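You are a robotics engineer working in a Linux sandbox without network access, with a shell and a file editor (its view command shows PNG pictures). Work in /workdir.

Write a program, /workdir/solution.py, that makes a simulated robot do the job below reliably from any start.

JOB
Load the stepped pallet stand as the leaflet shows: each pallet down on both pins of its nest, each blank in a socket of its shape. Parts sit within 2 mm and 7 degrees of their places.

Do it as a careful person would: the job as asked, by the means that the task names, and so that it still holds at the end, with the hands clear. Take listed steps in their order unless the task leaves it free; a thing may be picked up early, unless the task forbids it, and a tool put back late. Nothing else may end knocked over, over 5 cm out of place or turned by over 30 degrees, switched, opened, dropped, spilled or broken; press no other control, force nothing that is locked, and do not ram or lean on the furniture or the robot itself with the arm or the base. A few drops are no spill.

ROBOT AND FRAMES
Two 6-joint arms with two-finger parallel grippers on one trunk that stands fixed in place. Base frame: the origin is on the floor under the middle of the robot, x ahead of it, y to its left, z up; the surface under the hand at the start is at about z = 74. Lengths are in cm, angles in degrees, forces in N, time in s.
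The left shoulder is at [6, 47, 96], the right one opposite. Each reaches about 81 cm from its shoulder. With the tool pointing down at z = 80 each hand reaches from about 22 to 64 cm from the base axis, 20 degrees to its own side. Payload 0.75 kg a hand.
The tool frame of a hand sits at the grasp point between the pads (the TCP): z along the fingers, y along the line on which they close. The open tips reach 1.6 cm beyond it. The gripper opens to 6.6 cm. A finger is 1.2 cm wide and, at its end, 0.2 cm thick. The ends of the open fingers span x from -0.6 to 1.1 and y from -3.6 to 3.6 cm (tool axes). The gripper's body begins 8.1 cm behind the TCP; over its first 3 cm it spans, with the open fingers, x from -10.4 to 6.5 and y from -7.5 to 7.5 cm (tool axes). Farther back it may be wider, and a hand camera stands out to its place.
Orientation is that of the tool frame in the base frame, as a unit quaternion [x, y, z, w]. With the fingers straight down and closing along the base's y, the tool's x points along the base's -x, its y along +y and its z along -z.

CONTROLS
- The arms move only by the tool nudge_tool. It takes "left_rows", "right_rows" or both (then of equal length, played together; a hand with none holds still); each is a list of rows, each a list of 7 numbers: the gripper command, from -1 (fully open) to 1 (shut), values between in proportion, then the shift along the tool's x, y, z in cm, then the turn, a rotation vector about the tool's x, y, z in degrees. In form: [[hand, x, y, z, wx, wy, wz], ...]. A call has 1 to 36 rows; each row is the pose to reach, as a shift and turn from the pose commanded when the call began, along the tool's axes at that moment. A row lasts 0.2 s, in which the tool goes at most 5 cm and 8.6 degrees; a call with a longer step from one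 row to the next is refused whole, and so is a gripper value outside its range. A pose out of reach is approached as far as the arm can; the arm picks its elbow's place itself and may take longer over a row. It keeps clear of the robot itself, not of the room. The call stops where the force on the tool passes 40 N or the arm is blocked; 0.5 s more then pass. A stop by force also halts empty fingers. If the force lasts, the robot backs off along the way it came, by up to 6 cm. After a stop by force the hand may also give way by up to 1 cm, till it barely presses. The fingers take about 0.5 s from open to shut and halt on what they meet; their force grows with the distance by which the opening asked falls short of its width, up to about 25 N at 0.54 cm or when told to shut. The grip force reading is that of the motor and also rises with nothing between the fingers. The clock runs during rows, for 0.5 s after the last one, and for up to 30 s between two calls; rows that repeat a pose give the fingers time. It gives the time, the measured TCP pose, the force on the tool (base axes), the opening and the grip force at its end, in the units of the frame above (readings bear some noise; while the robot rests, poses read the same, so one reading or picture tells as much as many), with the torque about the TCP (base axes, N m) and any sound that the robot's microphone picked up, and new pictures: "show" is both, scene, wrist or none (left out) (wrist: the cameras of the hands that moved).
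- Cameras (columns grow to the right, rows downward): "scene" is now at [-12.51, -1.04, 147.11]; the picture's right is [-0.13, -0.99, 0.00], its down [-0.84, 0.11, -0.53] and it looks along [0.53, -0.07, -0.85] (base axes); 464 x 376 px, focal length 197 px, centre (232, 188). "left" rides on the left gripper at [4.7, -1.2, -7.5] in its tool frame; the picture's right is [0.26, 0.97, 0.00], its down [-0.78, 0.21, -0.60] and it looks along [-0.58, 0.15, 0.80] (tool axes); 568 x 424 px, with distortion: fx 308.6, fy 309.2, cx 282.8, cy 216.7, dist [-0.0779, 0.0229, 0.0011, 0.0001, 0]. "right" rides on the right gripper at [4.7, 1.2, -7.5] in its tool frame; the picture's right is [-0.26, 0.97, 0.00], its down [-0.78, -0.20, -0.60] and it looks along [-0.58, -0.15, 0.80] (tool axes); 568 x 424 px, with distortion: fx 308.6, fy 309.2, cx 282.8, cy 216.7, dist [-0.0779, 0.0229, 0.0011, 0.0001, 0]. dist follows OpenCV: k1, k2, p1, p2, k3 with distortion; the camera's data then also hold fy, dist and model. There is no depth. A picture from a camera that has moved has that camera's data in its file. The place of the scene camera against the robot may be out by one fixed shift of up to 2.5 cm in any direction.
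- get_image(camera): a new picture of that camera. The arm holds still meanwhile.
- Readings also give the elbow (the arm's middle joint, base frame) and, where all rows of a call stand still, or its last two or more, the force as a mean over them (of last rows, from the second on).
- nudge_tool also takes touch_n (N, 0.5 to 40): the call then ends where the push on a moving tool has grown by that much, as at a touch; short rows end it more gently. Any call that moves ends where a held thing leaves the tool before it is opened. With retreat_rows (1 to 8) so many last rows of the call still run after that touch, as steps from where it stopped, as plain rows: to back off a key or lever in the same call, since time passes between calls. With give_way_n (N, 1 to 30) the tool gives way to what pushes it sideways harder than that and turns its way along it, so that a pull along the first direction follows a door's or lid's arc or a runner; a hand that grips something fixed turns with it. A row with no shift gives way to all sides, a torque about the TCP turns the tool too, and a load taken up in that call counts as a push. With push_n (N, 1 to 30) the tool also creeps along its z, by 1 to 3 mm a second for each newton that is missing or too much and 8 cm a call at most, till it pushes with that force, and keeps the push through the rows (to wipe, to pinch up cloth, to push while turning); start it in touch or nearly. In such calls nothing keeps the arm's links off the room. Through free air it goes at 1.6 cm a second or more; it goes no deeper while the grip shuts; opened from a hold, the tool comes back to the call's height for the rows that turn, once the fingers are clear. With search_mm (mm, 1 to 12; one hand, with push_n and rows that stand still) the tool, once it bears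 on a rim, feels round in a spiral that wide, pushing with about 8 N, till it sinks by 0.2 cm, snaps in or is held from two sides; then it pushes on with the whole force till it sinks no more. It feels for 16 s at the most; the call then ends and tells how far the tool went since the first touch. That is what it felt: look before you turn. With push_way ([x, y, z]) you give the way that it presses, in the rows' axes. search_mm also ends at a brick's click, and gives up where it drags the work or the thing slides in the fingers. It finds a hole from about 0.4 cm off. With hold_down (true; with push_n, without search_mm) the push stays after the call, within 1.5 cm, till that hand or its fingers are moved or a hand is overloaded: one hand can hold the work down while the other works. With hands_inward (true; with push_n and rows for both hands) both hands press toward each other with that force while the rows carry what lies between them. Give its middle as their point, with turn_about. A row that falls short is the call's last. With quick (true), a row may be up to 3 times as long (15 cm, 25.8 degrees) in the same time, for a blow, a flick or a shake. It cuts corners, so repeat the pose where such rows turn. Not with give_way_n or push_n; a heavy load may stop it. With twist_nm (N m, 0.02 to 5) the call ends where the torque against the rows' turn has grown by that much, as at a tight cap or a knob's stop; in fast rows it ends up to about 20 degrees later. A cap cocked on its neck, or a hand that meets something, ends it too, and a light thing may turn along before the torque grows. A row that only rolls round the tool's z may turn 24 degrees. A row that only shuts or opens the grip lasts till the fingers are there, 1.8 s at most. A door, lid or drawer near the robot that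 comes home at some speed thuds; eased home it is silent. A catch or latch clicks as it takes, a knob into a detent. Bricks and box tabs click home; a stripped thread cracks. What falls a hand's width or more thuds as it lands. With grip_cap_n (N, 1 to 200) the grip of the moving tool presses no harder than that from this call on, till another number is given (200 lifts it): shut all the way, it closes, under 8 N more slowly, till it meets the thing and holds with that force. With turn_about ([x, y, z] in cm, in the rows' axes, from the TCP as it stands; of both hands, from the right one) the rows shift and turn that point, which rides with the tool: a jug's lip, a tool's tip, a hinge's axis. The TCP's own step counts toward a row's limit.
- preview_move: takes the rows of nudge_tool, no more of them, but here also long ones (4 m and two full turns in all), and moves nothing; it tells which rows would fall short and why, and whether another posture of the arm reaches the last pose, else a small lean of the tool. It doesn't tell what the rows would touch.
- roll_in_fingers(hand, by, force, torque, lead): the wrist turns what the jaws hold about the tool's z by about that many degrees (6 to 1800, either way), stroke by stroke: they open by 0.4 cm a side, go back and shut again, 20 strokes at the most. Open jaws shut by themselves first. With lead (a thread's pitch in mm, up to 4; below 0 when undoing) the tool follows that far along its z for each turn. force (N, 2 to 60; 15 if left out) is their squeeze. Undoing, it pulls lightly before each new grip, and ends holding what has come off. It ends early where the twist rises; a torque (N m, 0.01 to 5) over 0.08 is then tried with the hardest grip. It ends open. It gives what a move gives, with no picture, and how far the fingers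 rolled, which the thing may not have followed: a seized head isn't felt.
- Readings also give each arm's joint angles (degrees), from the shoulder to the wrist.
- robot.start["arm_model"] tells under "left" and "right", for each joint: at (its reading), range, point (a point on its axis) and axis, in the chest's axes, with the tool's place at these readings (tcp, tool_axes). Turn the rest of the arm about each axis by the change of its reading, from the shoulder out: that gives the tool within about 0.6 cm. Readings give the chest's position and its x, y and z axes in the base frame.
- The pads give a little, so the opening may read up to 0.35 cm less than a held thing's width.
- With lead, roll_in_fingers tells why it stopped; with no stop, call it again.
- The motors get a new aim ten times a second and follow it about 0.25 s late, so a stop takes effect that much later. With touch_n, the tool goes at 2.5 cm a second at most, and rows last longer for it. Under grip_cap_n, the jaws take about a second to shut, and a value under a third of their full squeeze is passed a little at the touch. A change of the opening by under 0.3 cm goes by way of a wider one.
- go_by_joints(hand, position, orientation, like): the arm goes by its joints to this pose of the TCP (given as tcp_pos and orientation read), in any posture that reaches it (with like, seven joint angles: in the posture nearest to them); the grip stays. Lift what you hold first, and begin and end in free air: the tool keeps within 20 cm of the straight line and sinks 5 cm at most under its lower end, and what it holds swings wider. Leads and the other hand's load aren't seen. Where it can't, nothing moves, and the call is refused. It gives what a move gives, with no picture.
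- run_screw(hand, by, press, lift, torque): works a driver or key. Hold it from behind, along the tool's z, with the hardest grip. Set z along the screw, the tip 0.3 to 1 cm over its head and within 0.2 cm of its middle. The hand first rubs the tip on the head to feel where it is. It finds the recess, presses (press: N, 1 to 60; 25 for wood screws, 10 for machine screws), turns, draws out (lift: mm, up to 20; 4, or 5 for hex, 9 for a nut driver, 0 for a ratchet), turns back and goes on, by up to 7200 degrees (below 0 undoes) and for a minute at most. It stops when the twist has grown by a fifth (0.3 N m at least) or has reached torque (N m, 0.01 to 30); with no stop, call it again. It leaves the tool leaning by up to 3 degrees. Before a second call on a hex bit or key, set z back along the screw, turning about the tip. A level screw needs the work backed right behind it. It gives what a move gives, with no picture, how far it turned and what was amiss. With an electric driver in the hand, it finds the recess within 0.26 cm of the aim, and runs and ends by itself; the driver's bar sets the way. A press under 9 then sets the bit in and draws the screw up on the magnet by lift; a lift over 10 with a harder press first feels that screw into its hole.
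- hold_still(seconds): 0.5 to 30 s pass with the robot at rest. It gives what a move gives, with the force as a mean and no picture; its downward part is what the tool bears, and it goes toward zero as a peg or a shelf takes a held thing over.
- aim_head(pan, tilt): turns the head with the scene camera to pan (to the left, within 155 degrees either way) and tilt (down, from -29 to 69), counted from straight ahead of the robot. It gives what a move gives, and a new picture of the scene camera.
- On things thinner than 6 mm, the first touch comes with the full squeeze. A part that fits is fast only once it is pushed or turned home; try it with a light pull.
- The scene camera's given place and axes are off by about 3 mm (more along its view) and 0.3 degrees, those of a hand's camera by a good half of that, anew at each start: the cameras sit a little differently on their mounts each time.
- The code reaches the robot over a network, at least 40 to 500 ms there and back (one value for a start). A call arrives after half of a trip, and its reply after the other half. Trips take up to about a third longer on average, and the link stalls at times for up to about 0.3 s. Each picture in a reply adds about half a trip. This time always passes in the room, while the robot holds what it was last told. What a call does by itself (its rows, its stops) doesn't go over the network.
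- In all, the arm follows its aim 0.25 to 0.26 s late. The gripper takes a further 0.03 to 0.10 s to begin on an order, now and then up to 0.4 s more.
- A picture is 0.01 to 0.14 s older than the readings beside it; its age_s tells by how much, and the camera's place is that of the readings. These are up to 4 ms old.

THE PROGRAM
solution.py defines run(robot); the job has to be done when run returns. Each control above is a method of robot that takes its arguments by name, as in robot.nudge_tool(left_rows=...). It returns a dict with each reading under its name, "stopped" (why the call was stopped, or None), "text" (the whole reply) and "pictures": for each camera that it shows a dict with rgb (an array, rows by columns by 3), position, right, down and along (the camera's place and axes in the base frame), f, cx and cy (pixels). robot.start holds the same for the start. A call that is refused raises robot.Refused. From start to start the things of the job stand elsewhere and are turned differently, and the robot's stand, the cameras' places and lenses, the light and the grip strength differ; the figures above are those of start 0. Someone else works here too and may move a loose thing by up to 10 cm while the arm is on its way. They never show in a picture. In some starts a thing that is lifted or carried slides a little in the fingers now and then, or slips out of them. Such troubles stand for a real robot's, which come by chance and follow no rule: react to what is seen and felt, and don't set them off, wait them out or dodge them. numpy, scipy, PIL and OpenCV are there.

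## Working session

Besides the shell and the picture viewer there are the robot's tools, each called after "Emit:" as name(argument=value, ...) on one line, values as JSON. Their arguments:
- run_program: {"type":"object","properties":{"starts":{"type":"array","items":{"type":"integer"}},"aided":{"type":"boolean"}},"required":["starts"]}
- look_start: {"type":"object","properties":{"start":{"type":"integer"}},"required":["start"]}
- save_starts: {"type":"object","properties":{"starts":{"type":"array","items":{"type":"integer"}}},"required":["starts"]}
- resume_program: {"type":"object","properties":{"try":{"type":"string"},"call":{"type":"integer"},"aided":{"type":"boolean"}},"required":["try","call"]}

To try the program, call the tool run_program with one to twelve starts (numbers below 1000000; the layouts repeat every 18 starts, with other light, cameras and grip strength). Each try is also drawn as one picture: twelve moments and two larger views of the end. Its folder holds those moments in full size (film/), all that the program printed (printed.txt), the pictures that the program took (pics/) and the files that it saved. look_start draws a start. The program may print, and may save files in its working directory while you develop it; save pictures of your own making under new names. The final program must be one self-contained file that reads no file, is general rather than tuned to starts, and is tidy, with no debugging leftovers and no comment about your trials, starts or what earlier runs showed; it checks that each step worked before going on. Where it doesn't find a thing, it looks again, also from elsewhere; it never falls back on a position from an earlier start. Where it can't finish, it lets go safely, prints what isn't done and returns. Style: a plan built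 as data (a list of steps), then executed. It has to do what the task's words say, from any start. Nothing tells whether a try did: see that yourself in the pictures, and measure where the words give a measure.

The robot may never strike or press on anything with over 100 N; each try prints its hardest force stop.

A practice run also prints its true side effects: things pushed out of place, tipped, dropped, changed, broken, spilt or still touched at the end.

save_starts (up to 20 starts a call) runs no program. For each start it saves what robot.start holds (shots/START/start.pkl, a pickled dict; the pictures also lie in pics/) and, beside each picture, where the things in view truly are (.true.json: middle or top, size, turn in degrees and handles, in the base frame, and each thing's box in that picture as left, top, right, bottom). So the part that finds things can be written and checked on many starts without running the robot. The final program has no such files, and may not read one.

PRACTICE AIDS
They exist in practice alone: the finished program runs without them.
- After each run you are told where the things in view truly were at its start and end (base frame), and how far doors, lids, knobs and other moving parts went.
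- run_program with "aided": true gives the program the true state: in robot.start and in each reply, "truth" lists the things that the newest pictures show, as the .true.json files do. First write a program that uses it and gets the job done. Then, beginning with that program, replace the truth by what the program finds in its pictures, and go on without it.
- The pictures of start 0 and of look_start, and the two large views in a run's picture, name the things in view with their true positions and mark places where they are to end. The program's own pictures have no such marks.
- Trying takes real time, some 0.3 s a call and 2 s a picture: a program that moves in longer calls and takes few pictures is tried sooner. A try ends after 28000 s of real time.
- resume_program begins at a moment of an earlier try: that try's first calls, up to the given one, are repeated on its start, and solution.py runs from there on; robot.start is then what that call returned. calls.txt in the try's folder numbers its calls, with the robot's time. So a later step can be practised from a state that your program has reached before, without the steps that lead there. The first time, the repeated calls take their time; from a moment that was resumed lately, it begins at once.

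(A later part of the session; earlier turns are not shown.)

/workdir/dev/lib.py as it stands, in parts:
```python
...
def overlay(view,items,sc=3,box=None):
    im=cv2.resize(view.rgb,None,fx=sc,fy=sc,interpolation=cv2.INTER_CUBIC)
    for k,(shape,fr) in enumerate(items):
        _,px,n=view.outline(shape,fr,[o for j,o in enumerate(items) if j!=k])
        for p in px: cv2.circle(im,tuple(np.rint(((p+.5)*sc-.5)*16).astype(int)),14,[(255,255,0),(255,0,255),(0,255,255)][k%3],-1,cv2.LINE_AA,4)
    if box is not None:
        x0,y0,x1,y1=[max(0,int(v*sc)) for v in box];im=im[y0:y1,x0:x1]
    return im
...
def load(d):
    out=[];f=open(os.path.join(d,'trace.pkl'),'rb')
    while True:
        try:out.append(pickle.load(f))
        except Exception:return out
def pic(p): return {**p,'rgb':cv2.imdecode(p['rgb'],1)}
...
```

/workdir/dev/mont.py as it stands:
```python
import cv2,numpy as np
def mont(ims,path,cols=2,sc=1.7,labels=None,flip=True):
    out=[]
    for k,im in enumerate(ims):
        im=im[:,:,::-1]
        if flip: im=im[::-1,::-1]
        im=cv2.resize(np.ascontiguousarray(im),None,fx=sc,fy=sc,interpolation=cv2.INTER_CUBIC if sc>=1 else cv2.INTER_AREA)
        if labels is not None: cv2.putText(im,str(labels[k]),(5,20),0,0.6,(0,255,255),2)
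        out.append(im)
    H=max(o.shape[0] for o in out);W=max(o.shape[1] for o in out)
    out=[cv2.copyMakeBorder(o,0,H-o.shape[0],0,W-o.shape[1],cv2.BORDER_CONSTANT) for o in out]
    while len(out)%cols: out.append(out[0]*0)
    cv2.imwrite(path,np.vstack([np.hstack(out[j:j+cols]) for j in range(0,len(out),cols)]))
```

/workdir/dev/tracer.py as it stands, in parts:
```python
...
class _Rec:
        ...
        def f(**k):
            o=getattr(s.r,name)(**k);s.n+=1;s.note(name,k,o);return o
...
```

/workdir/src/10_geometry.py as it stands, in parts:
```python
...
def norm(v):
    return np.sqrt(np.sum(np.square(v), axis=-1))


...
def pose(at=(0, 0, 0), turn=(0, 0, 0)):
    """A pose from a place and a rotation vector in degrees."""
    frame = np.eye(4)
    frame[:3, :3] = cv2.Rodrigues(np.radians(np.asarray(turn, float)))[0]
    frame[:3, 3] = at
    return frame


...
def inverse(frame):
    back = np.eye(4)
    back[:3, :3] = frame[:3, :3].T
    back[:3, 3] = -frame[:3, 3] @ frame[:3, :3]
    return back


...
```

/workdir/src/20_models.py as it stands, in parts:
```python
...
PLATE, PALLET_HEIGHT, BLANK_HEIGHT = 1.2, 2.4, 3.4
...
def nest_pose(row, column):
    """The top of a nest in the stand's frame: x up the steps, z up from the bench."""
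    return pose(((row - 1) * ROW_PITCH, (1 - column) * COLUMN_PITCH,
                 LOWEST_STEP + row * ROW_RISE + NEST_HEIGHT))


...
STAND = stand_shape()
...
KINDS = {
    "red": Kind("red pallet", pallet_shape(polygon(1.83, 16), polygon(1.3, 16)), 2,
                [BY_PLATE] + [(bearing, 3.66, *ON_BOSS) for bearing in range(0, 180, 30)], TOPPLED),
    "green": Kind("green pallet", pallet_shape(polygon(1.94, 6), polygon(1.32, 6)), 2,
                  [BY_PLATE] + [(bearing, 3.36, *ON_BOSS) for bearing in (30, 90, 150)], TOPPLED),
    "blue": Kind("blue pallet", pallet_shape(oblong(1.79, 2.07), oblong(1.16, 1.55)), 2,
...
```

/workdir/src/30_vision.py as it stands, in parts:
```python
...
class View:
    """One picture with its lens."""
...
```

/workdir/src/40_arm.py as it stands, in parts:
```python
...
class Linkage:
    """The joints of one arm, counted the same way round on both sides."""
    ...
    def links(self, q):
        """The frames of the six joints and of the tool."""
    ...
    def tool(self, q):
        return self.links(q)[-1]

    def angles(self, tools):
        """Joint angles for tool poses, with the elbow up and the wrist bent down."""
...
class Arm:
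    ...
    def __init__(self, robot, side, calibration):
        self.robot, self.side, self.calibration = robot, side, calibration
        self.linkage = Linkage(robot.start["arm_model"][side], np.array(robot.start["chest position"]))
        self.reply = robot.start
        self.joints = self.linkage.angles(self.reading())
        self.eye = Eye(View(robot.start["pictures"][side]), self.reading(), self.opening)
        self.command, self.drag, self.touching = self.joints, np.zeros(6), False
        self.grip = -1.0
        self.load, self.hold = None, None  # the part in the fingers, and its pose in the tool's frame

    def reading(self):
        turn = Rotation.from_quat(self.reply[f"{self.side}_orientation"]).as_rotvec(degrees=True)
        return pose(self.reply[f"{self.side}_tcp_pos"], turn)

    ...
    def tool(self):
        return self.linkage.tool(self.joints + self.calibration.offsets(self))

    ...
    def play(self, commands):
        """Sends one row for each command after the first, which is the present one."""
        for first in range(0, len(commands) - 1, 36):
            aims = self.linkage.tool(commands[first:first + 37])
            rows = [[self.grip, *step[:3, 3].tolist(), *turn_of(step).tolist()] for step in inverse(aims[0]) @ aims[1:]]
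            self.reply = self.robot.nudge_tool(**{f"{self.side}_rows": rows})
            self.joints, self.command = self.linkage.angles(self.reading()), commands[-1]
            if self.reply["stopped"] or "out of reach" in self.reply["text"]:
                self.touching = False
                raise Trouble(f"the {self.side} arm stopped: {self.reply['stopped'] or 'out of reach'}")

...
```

```bash
cd /workdir; cat runs/010_start0/out.txt | cut -c1-170 | head -175
```

```text
0 0 STEP find the stand
0 0   look right 0.83 2395 [-0.01 -0.   -0.    0.01 -0.01  0.  ]
0 0   look left
0 0 STEP calibrate the arms
3 8   look left 0.79 2728 [ 0.01 -0.    0.02  0.02  0.02 -0.  ]
5 12   look left 0.80 2746 [-0.02  0.02 -0.04 -0.04 -0.07 -0.02]
7 16   look left 0.80 2385 [-0.01 -0.   -0.04 -0.05  0.01 -0.01]
10 27   look right 0.82 2573 [ 0.    0.04  0.01 -0.07  0.01 -0.03]
12 31   look right 0.81 2310 [0.01 0.   0.01 0.   0.03 0.01]
12 31 STEP read the leaflet
14 36   look right
14 36 STEP find the parts
16 44   look right 0.81 468 [ 0.12 -0.32 -0.22  0.48 -0.03  0.03]
18 51   look right 0.81 549 [-0.09 -0.   -0.15 -0.09 -0.14 -0.01]
20 60   look right 0.77 1365 [-0.03  0.02 -0.05 -0.04 -0.04  0.04]
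22 66   look right
24 72   look right 0.77 755 [-0.04 -0.18  0.03  0.14 -0.15 -0.16]
26 77   look right
29 88   look left
31 93   look left
34 105   look right 0.81 802 [-0.08  0.12  0.   -0.07 -0.17  0.02]
36 110   look right 0.84 2045 [-0.02 -0.04  0.03  0.03 -0.01  0.03]
36 110 stock [('red', [65.7, -29.8, 76.0], np.float64(1.59)), ('aluminium', [67.6, -44.7, 75.5], np.float64(1.36)), ('brass', [61.4, -55.5, 75.6], np.float64(1.03)), ('al
36 110 STEP seat the pallet of nest C3
36 110 PICK blue (2, 2) right [28.98 -2.97 75.45] cost 10.69 width 4.60 play 1.80 lean 0.47
39 120   look right
39 120   hover [ 0.15  0.31 -0.11 -0.01 -0.39 -0.1 ] 2.26
41 123   look right
41 123   close [-0.01  0.04  0.   -0.3   0.26 -0.11] 1.48 1.00
42 126   down 0.14 [ 0.   -0.02 -0.14 -0.08  0.17  0.07]
43 128   shut 4.53 [-0.01 -0.02 -0.1   0.04  0.26  0.07]
45 130   hold 0.70 0.70 0.41 440 [ 0.03 -0.04  0.15  0.23  0.31 -0.09] 4.53
45 130   look right
45 130 PUT True [ 51.44 -44.62  83.61] cost 0.35 play 1.80 lean 0.38
47 137   hold 0.70 0.70 0.69 439 [-0.    0.01 -0.   -0.8  -0.15 -0.06] 4.53
47 137   look right
47 137   steer [ 0.23  0.13  3.59  1.61 -0.5  -0.02] 0.27 [3.0, -0.2, 3.9]
49 140   hold 0.72 0.72 0.72 440 [-0.    0.   -0.   -0.2  -0.01 -0.04] 4.53
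49 140   look right
49 140   steer [0.01 0.04 2.14 0.3  0.18 0.3 ] 0.06 [0.8, -0.3, 3.6]
50 143   lowered 0.39
51 143   hold 0.69 0.69 0.69 440 [ 0.    0.   -0.01 -0.34  0.04 -0.06] 4.53
51 143   look right
51 143   steer [-0.   -0.    0.09  0.37 -0.05 -0.01] 0.00 [1.6, -0.2, 12.9]
55 150   look right 0.57 438 [-0.01 -0.01 -0.05  0.11 -0.51 -0.01]
55 150   seated [ 0.02  0.03  0.04  0.38 -0.8  -0.13] 1.58
55 150 STEP seat the pallet of nest C2
55 150 PICK green (2, 1) right [31.   11.13 75.15] cost 20.30 width 3.36 play 1.80 lean 19.81
58 159   look right
58 159   hover [-0.03 -0.21  0.07 -0.16 -1.13 -0.27] 1.59
60 162   look right
60 162   close [-0.03 -0.04  0.06  0.3   0.25  0.16] 1.53 0.94
61 165   down -0.11 [ 0.03 -0.16  0.11  0.11 -0.12  0.19]
62 167   shut 3.36 [ 0.05 -0.12  0.22  0.04 -0.13 -0.07]
64 169   hold 0.73 0.73 0.73 417 [-0.11 -0.03 -0.22 -0.35 -0.49 -0.03] 3.36
64 169   look right
64 169 PUT True [ 51.33 -34.62  83.61] cost 6.74 play 1.80 lean 19.51
66 175   hold 0.70 0.70 0.31 417 [-0.   -0.    0.   -0.05 -0.17  0.02] 3.36
66 175   look right 0.75 437 [ 0.07 -0.02  0.02 -0.04  0.18 -0.09]
66 175   steer [-0.17  0.04  3.13  1.08  0.08 -0.21] 0.18 [-2.4, -1.0, 0.9]
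68 178   hold 0.69 0.69 0.42 417 [ 0.   -0.    0.01  0.03  0.05  0.01] 3.36
68 178   look right 0.75 431 [ 0.07 -0.01 -0.02 -0.06  0.23 -0.09]
68 178   steer [-0.03  0.1   2.12  0.21  0.19  0.34] 0.13 [-1.8, 0.2, 3.1]
70 180   hold 0.69 0.69 0.37 417 [ 0.    0.   -0.   -0.04  0.02 -0.  ] 3.36
70 180   look right 0.75 422 [ 0.08 -0.02  0.   -0.02  0.2  -0.1 ]
70 180   steer [ 0.1   0.06  2.02 -0.03 -0.07 -0.14] 0.13 [1.1, -0.9, 4.1]
72 182   hold 0.70 0.70 0.70 417 [-0.   -0.    0.01  0.03 -0.02 -0.02] 3.36
72 182   look right 0.76 416 [ 0.07 -0.01  0.   -0.04  0.25 -0.08]
72 182   steer [ 0.01 -0.01  1.64 -0.22 -0.1  -0.03] 0.01 [2.2, 0.0, 3.8]
73 186   lowered 0.37
74 186   hold 0.70 0.70 0.70 416 [ 0.01  0.01 -0.02 -0.19  0.17  0.08] 3.36
74 186   look right 0.74 372 [ 0.05 -0.01 -0.02  0.17  0.07  0.02]
74 186   steer [ 0.05  0.02  0.03  0.73 -0.13  0.05] 0.05 [-0.7, -0.7, 10.8]
78 193   look right 0.62 665 [ 0.01 -0.02  0.05 -0.04  0.11 -0.11]
78 193   seated [ 0.04  0.01  0.06  0.21 -0.45 -0.23] 1.46
78 193 STEP seat the pallet of nest C1
78 193 PICK red (2, 0) right [ 26.99 -13.62  75.9 ] cost 10.66 width 4.60 play 1.80 lean 0.29
81 200   look right
81 200   hover [ 0.04  0.29 -0.54  0.12 -0.29  0.18] 2.55
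83 203   look right
83 203   close [ 0.05 -0.01 -0.05 -0.53 -0.51  0.08] 1.54 1.00
84 206   down -0.04 [ 0.03  0.03  0.04  0.19  0.1  -0.14]
85 208   shut 4.55 [ 0.02  0.03  0.05  0.17  0.2  -0.01]
87 210   hold 0.71 0.71 0.71 387 [-0.01 -0.04 -0.03 -0.14  0.47  0.04] 4.55
87 210   look right
87 210 PUT True [ 51.22 -24.62  83.61] cost 0.33 play 1.80 lean 0.49
89 214   hold 0.70 0.70 0.70 387 [-0.    0.    0.02 -0.11 -0.12  0.13] 4.55
89 214   look right 0.73 700 [ 0.   -0.03 -0.02  0.32 -0.24 -0.05]
89 214   steer [ 0.03 -0.07  3.44  0.95 -0.34 -0.28] 0.10 [1.0, 0.1, 2.1]
91 217   hold 0.69 0.69 0.69 387 [ 0.    0.   -0.   -0.03 -0.01  0.01] 4.55
91 217   look right 0.73 536 [-0.   -0.05 -0.03  0.33 -0.28 -0.07]
91 217   steer [-0.14  0.07  1.97 -0.03  0.43  0.11] 0.16 [-4.9, -3.6, 0.7]
93 220   hold 0.70 0.70 0.69 387 [ 0.    0.   -0.   -0.   -0.03 -0.  ] 4.55
93 220   look right 0.74 532 [-0.01 -0.03 -0.02  0.32 -0.17 -0.09]
93 220   steer [ 0.16  0.12  1.92  0.11 -0.35  0.06] 0.21 [13.7, 7.0, -2.9]
95 222   hold 0.70 0.70 0.69 387 [-0. -0.  0. -0.  0. -0.] 4.55
95 222   look right 0.75 535 [ 0.01 -0.05  0.    0.31 -0.12 -0.14]
95 222   steer [ 0.12  0.09  1.86  0.07 -0.25 -0.23] 0.16 [12.8, 6.0, -1.7]
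97 224   hold 0.69 0.69 0.69 387 [ 0.   -0.   -0.    0.02  0.03  0.03] 4.55
97 224   look right 0.73 475 [-0.01 -0.03 -0.02  0.28 -0.07 -0.14]
97 224   steer [-0.1   0.02  1.58 -0.01  0.16  0.3 ] 0.12 [0.7, 0.8, 2.4]
99 226   hold 0.68 0.68 0.68 387 [-0.   -0.    0.    0.01 -0.02 -0.  ] 4.55
99 226   look right 0.73 457 [ 0.01 -0.05 -0.02  0.25 -0.02 -0.12]
99 226   steer [-0.11 -0.03  1.42 -0.14  0.38  0.04] 0.12 [-14.2, -5.7, -1.1]
101 229   hold 0.70 0.70 0.70 387 [-0.    0.   -0.    0.01 -0.03 -0.02] 4.55
101 229   look right 0.74 495 [ 0.01 -0.04  0.    0.34 -0.05 -0.12]
101 229   steer [ 0.04 -0.06  1.59 -0.07  0.09 -0.17] 0.08 [5.2, 3.2, -6.4]
102 233   lowered 0.35
103 233   hold 0.69 0.69 0.69 387 [ 0.   -0.   -0.    0.04 -0.12  0.01] 4.55
103 233   look right 0.76 311 [ 0.01 -0.04 -0.    0.55  0.15 -0.1 ]
103 233   steer [ 0.04  0.01  0.05  0.29 -0.25 -0.06] 0.05 [1.2, 0.5, 7.3]
107 240   look right 0.65 987 [-0.01 -0.01  0.    0.17 -0.23 -0.13]
107 240   seated [ 0.08  0.07  0.06  0.79 -1.57 -0.04] 1.61
107 240 STEP seat the blank of nest C3
107 240 PICK aluminium (2, 2) right [ 40.62 -85.78  75.43] cost 10.33 width 3.00 play 1.80 lean 0.42
110 248   look right
110 248   hover [ 0.24  0.03  0.38  0.38 -0.62  0.39] 2.48
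112 251   look right
112 251   close [ 0.01 -0.01 -0.01 -0.04 -0.11  0.05] 1.63 1.00
113 254   down 0.09 [ 0.09 -0.1  -0.09 -0.32 -0.31 -0.29]
114 255   shut 2.91 [ 0.11 -0.03  0.   -0.01 -0.38 -0.29]
116 258   hold 0.66 0.57 0.66 140 [-0.11 -0.05  0.14 -0.85  1.87 -0.05] 2.91
116 258   look right
116 258 PUT True [ 51.47 -44.59  86.51] cost 0.48 play 1.80 lean 2.06
118 264   hold 0.72 0.72 0.69 139 [ 0.03  0.07 -0.02 -1.45 -1.    1.48] 2.91
118 264   look right 0.71 840 [ 0.01 -0.03 -0.09  0.16 -0.09  0.01]
118 264   steer [-0.05 -0.11  3.43  1.43 -1.36 -1.38] 0.10 [-1.0, -0.4, 3.0]
120 267   hold 0.72 0.72 0.72 137 [ 0.07  0.04  0.05 -0.9   3.06 -0.38] 2.91
120 267   look right 0.72 687 [ 0.03 -0.01 -0.06  0.21  0.11  0.02]
120 267   steer [-0.15  0.02  1.73  0.73  3.48  0.3 ] 0.27 [-10.3, -0.9, -0.4]
122 270   hold 0.66 0.62 0.66 128 [ 0.04  0.1  -0.32 -0.08 -4.42 -1.41] 2.91
122 270   look right 0.74 692 [ 0.02 -0.02 -0.03  0.2  -0.09  0.02]
122 270   steer [-0.    0.07  1.97 -0.1  -4.29  1.56] 0.19 [15.8, 1.7, -2.6]
124 273   hold 0.72 0.72 0.56 123 [ 0.08  0.01 -0.06  2.24  1.4   0.55] 2.91
124 273   look right 0.75 627 [ 0.03 -0.02 -0.09  0.24 -0.07 -0.03]
124 273   steer [-0.15  0.1   1.49 -1.98  1.24 -0.46] 0.20 [-11.7, -0.4, -1.2]
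126 275   hold 0.75 0.75 0.73 127 [ 0.07  0.01  0.14 -0.63  3.72 -0.88] 2.91
126 275   look right 0.72 648 [ 0.03 -0.03 -0.06  0.18  0.04  0.01]
126 275   steer [-0.    0.    1.29  0.41  4.01  0.49] 0.14 [15.9, 1.0, -2.3]
128 278   hold 0.63 0.65 0.63 121 [ 0.15  0.04 -0.16  0.9   4.1   0.33] 2.91
128 278   look right 0.74 621 [ 0.03 -0.01 -0.04  0.14 -0.09  0.01]
128 278   steer [-0.14  0.    1.55 -0.87  3.84 -0.42] 0.26 [15.0, 0.3, -2.5]
130 281   hold 0.58 0.79 0.57 122 [-0.32 -0.11  0.14 -1.34 -9.02 -0.25] 2.91
130 281   look right 0.72 641 [ 0.02 -0.02 -0.03  0.11 -0.15  0.02]
130 281   steer [ 0.33 -0.05  1.34  1.33 -8.91  0.73] 0.62 [14.6, 2.0, -2.2]
131 286   lowered 1.52
132 286   hold 0.70 0.70 0.62 128 [ 0.03  0.06 -0.09 -0.95  0.23 -0.03] 2.91
132 286   look right 0.72 620 [ 0.01  0.01 -0.06  0.14 -0.09 -0.01]
132 286   steer [ 0.49 -0.01  1.27  1.01 -1.82  0.13] 0.55 [-11.5, -1.4, 14.7]
134 290   hold 0.66 0.66 0.66 129 [ 0.48  0.01 -0.32 -0.08 13.63 -0.69] 2.91
134 290   look right 0.75 625 [ 0.03 -0.02 -0.05  0.16 -0.07 -0.  ]
134 290   steer [-0.15  0.    2.38  0.96 11.81  0.23] 0.52 [0.6, 0.3, -7.4]
136 294   hold 0.57 0.54 0.47 133 [-0.17  0.17  0.02 -1.19 -8.63 -0.66] 2.91
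136 294   look right 0.73 544 [ 0.01 -0.01 -0.03  0.12 -0.26  0.11]
136 294   steer [ 0.24  0.03  2.02  0.82 -8.94  1.24] 0.54 [14.9, 0.0, -3.3]
138 298   hold 0.72 0.69 0.62 133 [ 0.09 -0.02  0.08  0.74  5.11 -0.18] 2.91
138 298   look right 0.75 572 [-0.   -0.03 -0.06  0.21 -0.16  0.03]
138 298   steer [-0.13  0.07  1.61 -0.44  5.09 -0.13] 0.29 [-12.1, -1.4, -1.9]
140 301   hold 0.59 0.66 0.55 134 [ 0.37  0.03 -0.52 -0.39  3.61 -0.29] 2.91
140 301   look right 0.73 500 [ 0.02 -0.01 -0.05  0.18 -0.17  0.07]
140 301   steer [-0.33  0.04  1.95  0.38  3.76 -0.04] 0.45 [14.6, 2.1, -3.1]
142 304   hold 0.55 0.53 0.56 140 [ 0.33 -0.    0.03  0.1   9.31 -0.48] 2.91
142 304   look right 0.76 410 [ 0.01 -0.01 -0.04  0.14 -0.28  0.13]
142 304   steer [-0.21  0.06  1.79  0.02  8.82  0.11] 0.48 [10.9, 1.2, 1.2]
144 308   hold 0.43 0.43 0.36 120 [ 0.26  0.36 -0.01  0.36  7.37 -0.1 ] 2.91
144 308   look right 0.77 304 [-0.    0.   -0.02  0.09 -0.39  0.21]
144 308   steer [-0.28  0.48  1.62  0.07  7.03 -0.3 ] 0.69 [4.4, 0.0, 7.4]
146 311   hold 0.28 0.40 0.40 162 [  0.73   0.33   0.59  -2.74 -18.03   1.16] 2.92
146 311   look right
146 311   steer [ -0.11   0.55   0.56   2.31 -18.34   1.35] 0.79 [10.1, 3.0, 3.3]
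148 321   lowered 0.38
149 321   hold 0.28 0.41 0.49 154 [  0.93  -0.2    1.32  -1.53 -13.5    0.71] 2.91
149 321   look right 0.64 301 [ 0.11  0.06 -0.08 -0.3   0.04 -0.06]
149 321   steer [  0.12  -0.3   -1.55   0.85 -14.96   1.4 ] 0.69 [-1.4, -0.5, 4.8]
153 328   look right 0.72 419 [ 0.05  0.1  -0.09 -0.4  -0.17 -0.09]
```

```bash
cd /workdir && cat > dev/show.py <<'EOF'
from lib import *
# usage: show.py rundir n1,n2,.. [cols] [scale] [raw]
def looks(d):
    T=load(d);P={}
    for k,e in T:
        if k=='call' and e['reply'].get('pictures'): P[e['n']]=e['reply']['pictures']
    return {e['n']:{**e,'pic':P[e['n']][e['side']]} for k,e in T if k=='look'}
def items_of(e):
    b=inverse(e['camera']);it=[(STAND,b@e['stand'])]
    if e['load']: it.append((KINDS[e['load']].shape,inverse(e['mount'])@e['hold']))
    for n,p,nest,pr in e['parts']:
        it.append((KINDS[n].shape,b@(p if nest is None else e['stand']@nest_pose(*nest)@pose((PLATE+BLANK_HEIGHT/2)*KINDS[n].is_blank*Z))))
    return it
if __name__=='__main__':
    d=sys.argv[1];d=d if os.path.isdir(d) else 'runs/'+d;L=looks(d);ns=[min(L,key=lambda m:abs(m-int(n))) for n in sys.argv[2].split(',')]
    cols=int(sys.argv[3]) if len(sys.argv)>3 else 2;sc=float(sys.argv[4]) if len(sys.argv)>4 else 1.4;ims=[]
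    for n in ns:
        e=L[n];v=View(pic(e['pic']));ims.append(overlay(v,[] if len(sys.argv)>5 else items_of(e),sc=sc))
    mont(ims,'/tmp/m.png',cols,1,ns)
EOF
export OMP_NUM_THREADS=1 OPENBLAS_NUM_THREADS=1 PYTHONPATH=dev; python3 dev/show.py 010_start0 47,49,91,118,120,142 3 1.1
```

```text
Traceback (most recent call last):
  File "/workdir/dev/show.py", line 1, in <module>
    from lib import *
  File "/workdir/dev/lib.py", line 3, in <module>
    from mont import mont
  File "/workdir/dev/mont.py", line 1, in <module>
    import cv2,numpy as np
ModuleNotFoundError: No module named 'cv2'
```

View /tmp/m.png

```text
The path /tmp/m.png does not exist. Please provide a valid path.
```

```bash
cd /workdir && export OMP_NUM_THREADS=1 OPENBLAS_NUM_THREADS=1; python3 dev/show.py 010_start0 47,49,91,118,120,142 3 1.1
```

```text
(no output)
```

View /tmp/m.png

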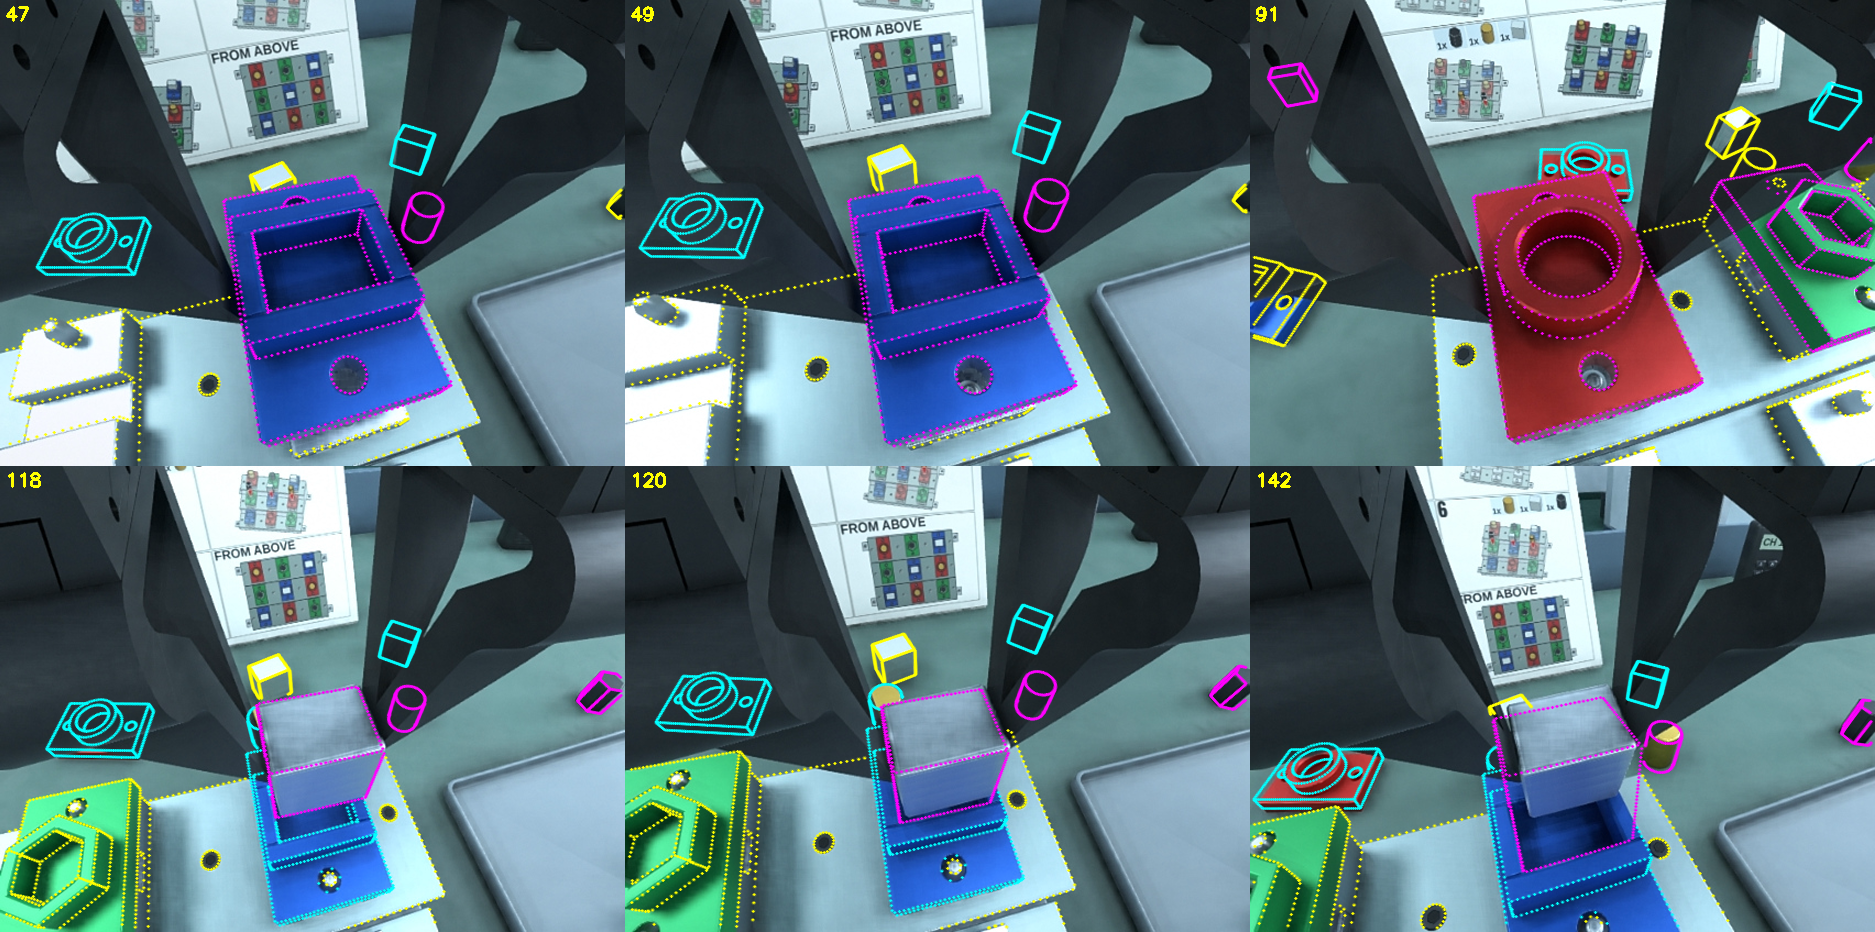

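```bash
cd /workdir && export OMP_NUM_THREADS=1 OPENBLAS_NUM_THREADS=1; grep -E "PICK|TROUBLE|seated|PUT" runs/010_start*/out.txt | cut -c6-150; cat > dev/t.py <<'EOF'
from show import *
ims=[];lab=[]
for d in('010_start0','010_start1','010_start2'):
    L=looks('runs/'+d)
    for name in('aluminium','steel','brass'):
        ns=[n for n in L if L[n]['load']==name][:2]
        for n in ns:
            v=View(pic(L[n]['pic']));ims.append(overlay(v,[],sc=3,box=(190,70,350,240)));lab.append(f'{d[-1]} {n}')
mont(ims,'/tmp/m.png',4,1,lab)
EOF
python3 dev/t.py
```

```text
010_start0/out.txt:36 110 PICK blue (2, 2) right [28.98 -2.97 75.45] cost 10.69 width 4.60 play 1.80 lean 0.47
010_start0/out.txt:45 130 PUT True [ 51.44 -44.62  83.61] cost 0.35 play 1.80 lean 0.38
010_start0/out.txt:55 150   seated [ 0.02  0.03  0.04  0.38 -0.8  -0.13] 1.58
010_start0/out.txt:55 150 PICK green (2, 1) right [31.   11.13 75.15] cost 20.30 width 3.36 play 1.80 lean 19.81
010_start0/out.txt:64 169 PUT True [ 51.33 -34.62  83.61] cost 6.74 play 1.80 lean 19.51
010_start0/out.txt:78 193   seated [ 0.04  0.01  0.06  0.21 -0.45 -0.23] 1.46
010_start0/out.txt:78 193 PICK red (2, 0) right [ 26.99 -13.62  75.9 ] cost 10.66 width 4.60 play 1.80 lean 0.29
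010_start0/out.txt:87 210 PUT True [ 51.22 -24.62  83.61] cost 0.33 play 1.80 lean 0.49
010_start0/out.txt:107 240   seated [ 0.08  0.07  0.06  0.79 -1.57 -0.04] 1.61
010_start0/out.txt:107 240 PICK aluminium (2, 2) right [ 40.62 -85.78  75.43] cost 10.33 width 3.00 play 1.80 lean 0.42
010_start0/out.txt:116 258 PUT True [ 51.47 -44.59  86.51] cost 0.48 play 1.80 lean 2.06
010_start0/out.txt:153 328   seated [-0.54 -0.2  -0.   -5.41 11.74 -2.85] 0.00
010_start0/out.txt:153 328 TROUBLE the part does not sit right
010_start0/out.txt:154 330 PICK aluminium (2, 2) right [ 67.57 -44.7   75.55] cost 14.46 width 3.00 play 1.80 lean 10.27
010_start0/out.txt:163 344 PUT True [ 51.47 -44.59  86.51] cost 3.85 play 1.80 lean 9.87
010_start0/out.txt:175 365   seated [-0.   -0.04 -0.01 -1.13  0.14 -1.43] 0.00
010_start0/out.txt:175 365 PICK steel (2, 1) right [ 41.84 -66.36  75.84] cost 10.30 width 2.20 play 1.80 lean 0.38
010_start0/out.txt:184 380 PUT True [ 51.36 -34.59  86.51] cost 0.44 play 1.80 lean 0.81
010_start0/out.txt:204 411   seated [ 0.09 -0.02  0.   -5.01 -1.08 -0.62] 0.00
010_start0/out.txt:204 411 PICK brass (2, 0) right [ 30.89 -84.46  75.59] cost 10.30 width 2.50 play 1.80 lean 0.28
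010_start0/out.txt:213 429 PUT True [ 51.29 -24.55  86.49] cost 0.45 play 1.80 lean 0.78
010_start0/out.txt:233 468   seated [-0.01  0.   -0.16 -3.2  -5.13  0.  ] 1.18
010_start0/out.txt:233 468 TROUBLE the part does not sit right
010_start0/out.txt:234 472 PICK brass (2, 0) right [ 61.37 -55.48  75.62] cost 10.37 width 2.50 play 1.80 lean 0.64
010_start0/out.txt:243 490 PUT True [ 51.3  -24.54  86.47] cost 0.52 play 1.80 lean 2.45
010_start0/out.txt:252 507 TROUBLE the right arm stopped: stopped in row 9 (right hand): the force on the tool passed its limit at 41 N (the read
010_start1/out.txt:32 91 PICK blue (2, 2) right [ 56.54 -30.26  75.53] cost 10.63 width 4.60 play 1.80 lean 0.42
010_start1/out.txt:42 111 PUT True [ 44.92 -50.27  83.54] cost 0.30 play 1.80 lean 0.11
010_start1/out.txt:54 130   seated [ 0.08  0.03  0.08  0.56 -0.6  -0.11] 1.56
010_start1/out.txt:54 130 PICK green (2, 1) right [37.07  4.54 75.37] cost 12.64 width 4.60 play 1.80 lean 10.26
010_start1/out.txt:63 145 PUT True [ 44.95 -40.27  83.54] cost 0.41 play 1.80 lean 9.82
010_start1/out.txt:83 167   seated [ 0.05  0.01  0.04  0.96 -0.99  0.03] 1.63
010_start1/out.txt:83 167 PICK red (2, 0) right [44.28 -9.14 75.28] cost 10.79 width 4.60 play 1.80 lean 1.04
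010_start1/out.txt:92 181 PUT True [ 45.01 -30.27  83.52] cost 0.42 play 1.80 lean 0.59
010_start1/out.txt:112 204   seated [ 0.03  0.07  0.06  0.94 -1.55  0.08] 1.58
010_start1/out.txt:112 204 PICK aluminium (2, 2) right [ 29.3  -68.48  75.62] cost 10.30 width 3.00 play 1.80 lean 0.43
010_start1/out.txt:121 218 PUT True [ 44.97 -50.26  86.44] cost 0.68 play 1.80 lean 1.99
010_start1/out.txt:139 240 TROUBLE the right arm does not reach
010_start2/out.txt:36 110 PICK blue (2, 2) left [24.69 12.69 75.16] cost 24.95 width 4.60 play 1.80 lean 20.64
010_start2/out.txt:46 132 PUT False [26.   10.   73.92] cost 14.11 play 1.80 lean 19.62
010_start2/out.txt:54 145 PICK blue (2, 2) right [25.94  9.96 75.26] cost 12.17 width 4.60 play 1.80 lean 20.07
010_start2/out.txt:64 169 PUT True [ 45.73 -25.34  83.52] cost 0.68 play 1.80 lean 19.18
010_start2/out.txt:76 190   seated [ 0.01 -0.02  0.04  0.47 -0.24  0.09] 1.42
010_start2/out.txt:76 190 PICK green (2, 1) left [28.57 28.41 75.19] cost 24.20 width 3.36 play 1.80 lean 44.79
010_start2/out.txt:86 211 PUT True [ 45.78 -15.34  83.52] cost 9.29 play 1.80 lean 44.67
010_start2/out.txt:146 291   seated [ 0.07 -0.11  0.06  0.33 -0.21 -0.16] 1.55
010_start2/out.txt:146 291 PICK red (2, 0) left [36.13  7.8  75.85] cost 14.14 width 4.60 play 1.80 lean 37.58
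010_start2/out.txt:155 307 PUT True [45.83 -5.34 83.52] cost 2.30 play 1.80 lean 37.42
010_start2/out.txt:165 323   seated [ 0.02 -0.02  0.1   0.26  0.49 -0.45] 1.37
010_start2/out.txt:165 323 PICK aluminium (2, 2) right [ 56.97 -29.73  75.77] cost 10.97 width 3.00 play 1.80 lean 9.99
010_start2/out.txt:175 344 PUT True [ 45.73 -25.34  86.42] cost 1.12 play 1.80 lean 20.52
010_start2/out.txt:229 422 TROUBLE the part does not go down into its seat
```

View /tmp/m.png

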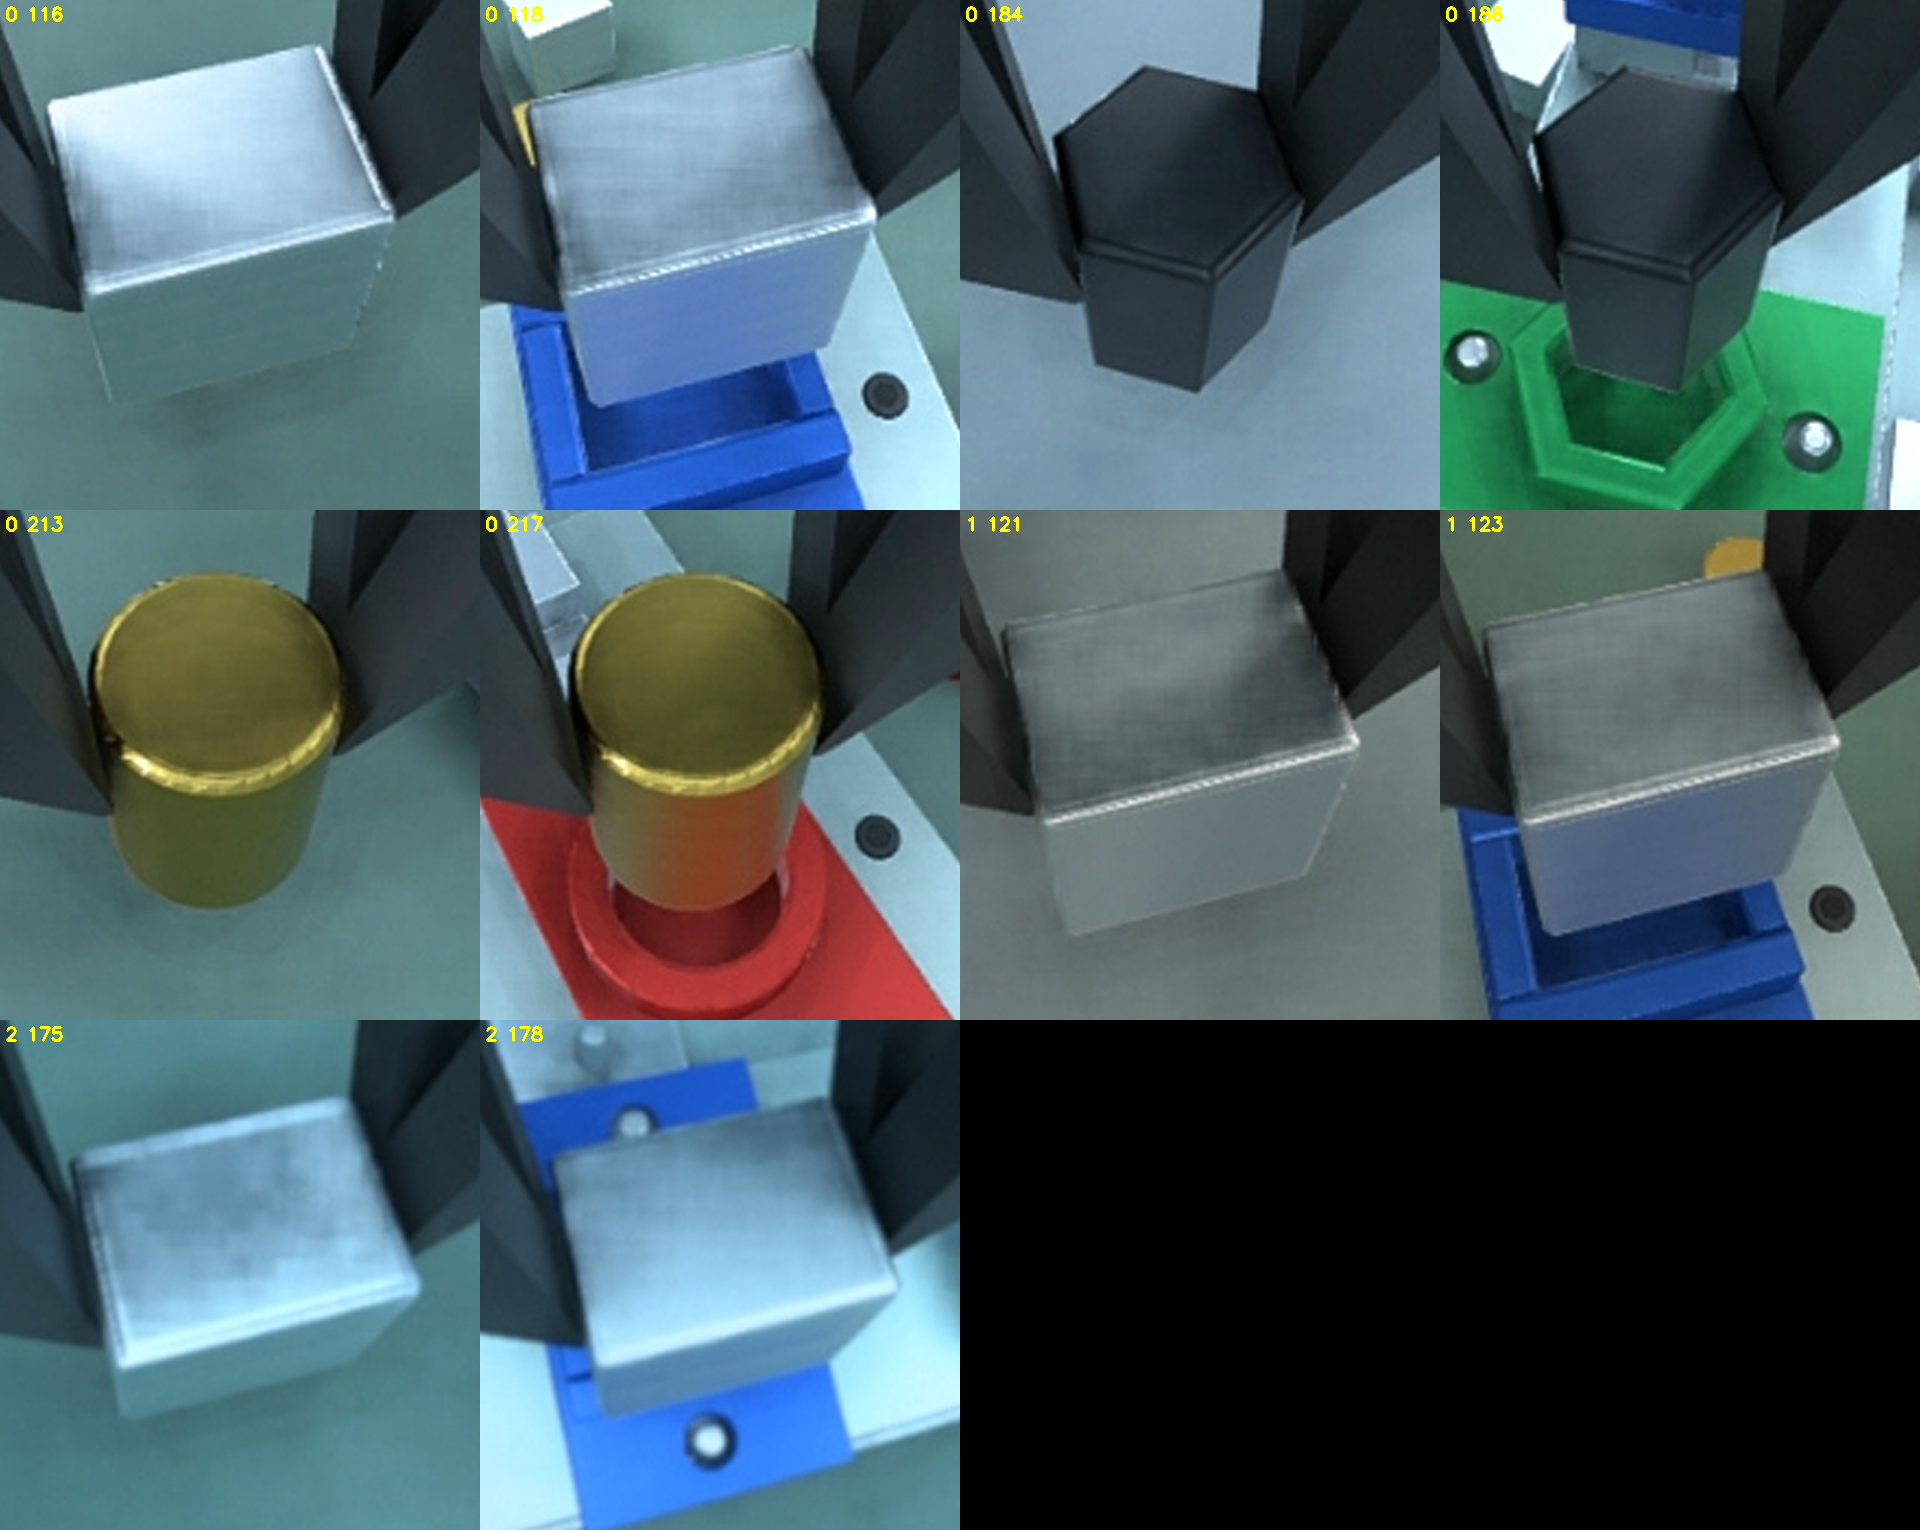

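```bash
cd /workdir && export OMP_NUM_THREADS=1 OPENBLAS_NUM_THREADS=1; cat > dev/t.py <<'EOF'
from lib import *
for d,a,b in(('010_start0',88,103),('010_start2',88,112)):
    n=0
    for k,e in load('runs/'+d):
        if k=='call': n=e['n'];r=e['reply']
        if not a<=n<=b: continue
        if k=='move': m=e;F=r[e['side']+'_wrist_force']
        if k=='look' and n>a: print(n,m['count'],'step',m['goal']-m['start'],'drag',m['drag'].astype(int),'err',e['joints']-m['goal'],F)
    print(m['goal'])
EOF
python3 dev/t.py
```

```text
89 13 step [-31.91   7.2  -37.06   1.38  29.4  -20.72] drag [-1  1  1  1 -1 -1] err [-0.26 -0.23  0.21  0.5  -0.19 -0.3 ] [1.0, 0.1, 2.1]
91 4 step [ 0.39  1.42  0.19 -0.74 -0.88  0.33] drag [ 1  1  1 -1 -1  1] err [ 0.09  0.28 -0.24  0.16  0.42 -0.11] [-4.9, -3.6, 0.7]
93 4 step [-0.07 -0.03  0.3  -0.18 -0.66  0.11] drag [-1 -1  1 -1 -1  1] err [ 0.05  0.02 -0.15 -0.09 -0.31  0.01] [13.7, 7.0, -2.9]
95 2 step [-0.07  0.03  0.4   0.06 -0.06 -0.02] drag [-1 -1  1  1 -1  1] err [ 0.09 -0.06 -0.19 -0.08 -0.05  0.29] [12.8, 6.0, -1.7]
97 4 step [-0.05  0.05  0.35  0.06 -0.14 -0.3 ] drag [-1  1  1  1 -1 -1] err [ 0.02 -0.07  0.21  0.08 -0.1  -0.34] [0.7, 0.8, 2.4]
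99 2 step [-0.05  0.04 -0.11 -0.07 -0.08  0.27] drag [-1  1 -1 -1 -1  1] err [ 0.02  0.16  0.09  0.08  0.11 -0.02] [-14.2, -5.7, -1.1]
101 4 step [-0.01 -0.2  -0.   -0.05 -0.2   0.05] drag [-1 -1 -1 -1 -1  1] err [-0.05  0.19 -0.27 -0.08  0.28  0.17] [5.2, 3.2, -6.4]
103 12 step [ 0.07  1.28  1.53  0.01 -2.92 -0.07] drag [ 1  1  1 -1 -1 -1] err [-0.   -0.44  0.07 -0.03  0.03  0.07] [1.2, 0.5, 7.3]
[26.61 37.09 74.93 -2.28 69.61 27.38]
90 6 step [-0.12 -1.63  5.81 -0.28 -5.85  0.17] drag [-1 -1  1 -1 -1  1] err [ 0.13  0.34  0.66  0.1  -0.61 -0.14] [19.3, -27.2, -5.9]
92 3 step [-0.12 -0.17 -0.57 -0.04  0.53  0.14] drag [-1 -1 -1 -1  1  1] err [ 0.1   0.15 -0.46 -0.39  0.04  0.26] [14.3, -23.1, -4.8]
94 4 step [-0.1  -0.58  1.77  0.28 -1.34 -0.16] drag [-1 -1  1  1 -1 -1] err [0.06 0.08 0.11 0.04 0.2  0.05] [18.9, -27.7, -5.5]
96 4 step [-0.07  0.27 -0.84  0.15  0.48 -0.18] drag [-1  1 -1  1  1 -1] err [-0.07 -0.26  0.93  0.23 -0.66 -0.19] [0.5, 1.4, -2.6]
98 3 step [ 0.08  0.5  -1.33 -0.33  0.83  0.27] drag [ 1  1 -1 -1  1  1] err [-0.07 -0.37 -0.11  0.3  -0.05 -0.26] [-10.1, 14.6, -3.0]
100 3 step [-0.03  1.02 -1.4   0.28  1.32 -0.32] drag [ 1  1 -1  1  1 -1] err [ 0.03 -0.54 -0.03 -0.2   0.06 -0.05] [-14.1, 21.6, -0.7]
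102 11 step [ 0.02  0.47  4.11 -0.44 -4.75  0.81] drag [ 1  1  1 -1 -1  1] err [-0.11 -0.45 -1.2   0.28  0.35  0.3 ] [2.6, -5.1, 10.9]
104 10 step [ 0.   -0.62 -1.54  0.19  2.16 -0.24] drag [ 1 -1 -1  1  1 -1] err [ 0.06  0.95 -0.62 -0.27  0.38  0.5 ] [6.9, -11.4, -7.3]
106 10 step [  0.72  -5.7   13.64  -6.83 -13.1    4.86] drag [ 1 -1  1 -1 -1  1] err [-0.17  0.06  0.06  0.58  0.18 -0.64] [10.8, -17.0, -6.5]
108 4 step [ 0.19  0.06  0.1  -0.91 -0.34  0.95] drag [ 1  1  1 -1 -1  1] err [-0.01 -0.03  0.14 -0.22 -0.26  0.18] [-2.9, 3.1, -1.3]
110 9 step [-0.01  1.74  0.7  -0.71 -2.3   0.95] drag [ 1  1  1 -1 -1  1] err [ 0.02 -1.2  -0.23 -0.27 -0.18 -0.11] [-2.9, 4.0, 6.2]
112 10 step [ 0.   -0.74 -0.5   0.58  1.21 -0.63] drag [ 1 -1 -1  1  1 -1] err [ 0.06  0.17 -0.2   0.56  0.42 -0.45] [2.5, -4.9, -8.9]
[-56.54  56.97  45.21  -9.69  26.25  13.13]
```

```bash
cd /workdir && export OMP_NUM_THREADS=1 OPENBLAS_NUM_THREADS=1; cat > dev/fr.py <<'EOF'
from lib import *
def series(d,side):
    T=load('runs/'+d);st=T[0][1]['reply'];lk=Linkage(st['arm_model'][side],np.array(st['chest position']))
    rd=lambda r:pose(r[side+'_tcp_pos'],Rotation.from_quat(r[side+'_orientation']).as_rotvec(degrees=True))
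    aim=rd(st);out=[]
    for k,e in T:
        if k=='call' and e['name']=='nudge_tool' and side+'_rows' in e['args']:
            rows=e['args'][side+'_rows'];path=lk.angles(np.array([aim]+[aim@pose(r[1:4],r[4:]) for r in rows]));aim=aim@pose(rows[-1][1:4],rows[-1][4:]);r=e['reply']
            if r['stopped']: break
            q=lk.angles(rd(r));*fr,tool=lk.links(q);ax=np.array([f[:3,j] for f,j in zip(fr,(2,1,1,2,1,2))]);c=np.array(fr)[:,:3,3]
            tau=(ax*(np.cross((tool[:3,3]-c)/100,r[side+'_wrist_force'])+r[side+'_moment'])).sum(1)
            out.append(dict(n=e['n'],q=q,cmd=path[-1],path=path,tau=tau,reach=norm((fr[4][:3,3]-lk.shoulder)[:2]),F=r[side+'_wrist_force'],lk=lk,t=r['time']))
        if k=='look' and e['side']==side and out: out[-1]['q']=e['joints']
    return out
if __name__=='__main__':
    import matplotlib;matplotlib.use('Agg');import matplotlib.pyplot as plt
    S=[('010_start0','right'),('010_start1','right'),('010_start2','right'),('010_start2','left')]
    fig,ax=plt.subplots(4,6,figsize=(20,12))
    for i,s in enumerate(S):
        o=series(*s);lag=np.array([x['cmd']-x['q'] for x in o]);tau=np.array([x['tau'] for x in o])
        for j in range(6): ax[i,j].scatter(lag[:,j],tau[:,j],c=[x['reach'] for x in o],s=10);ax[i,j].grid()
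    plt.tight_layout();plt.savefig('/tmp/m.png',dpi=85)
EOF
python3 dev/fr.py
```

```text
Traceback (most recent call last):
  File "/workdir/dev/fr.py", line 16, in <module>
    import matplotlib;matplotlib.use('Agg');import matplotlib.pyplot as plt
    ^^^^^^^^^^^^^^^^^
ModuleNotFoundError: No module named 'matplotlib'
```

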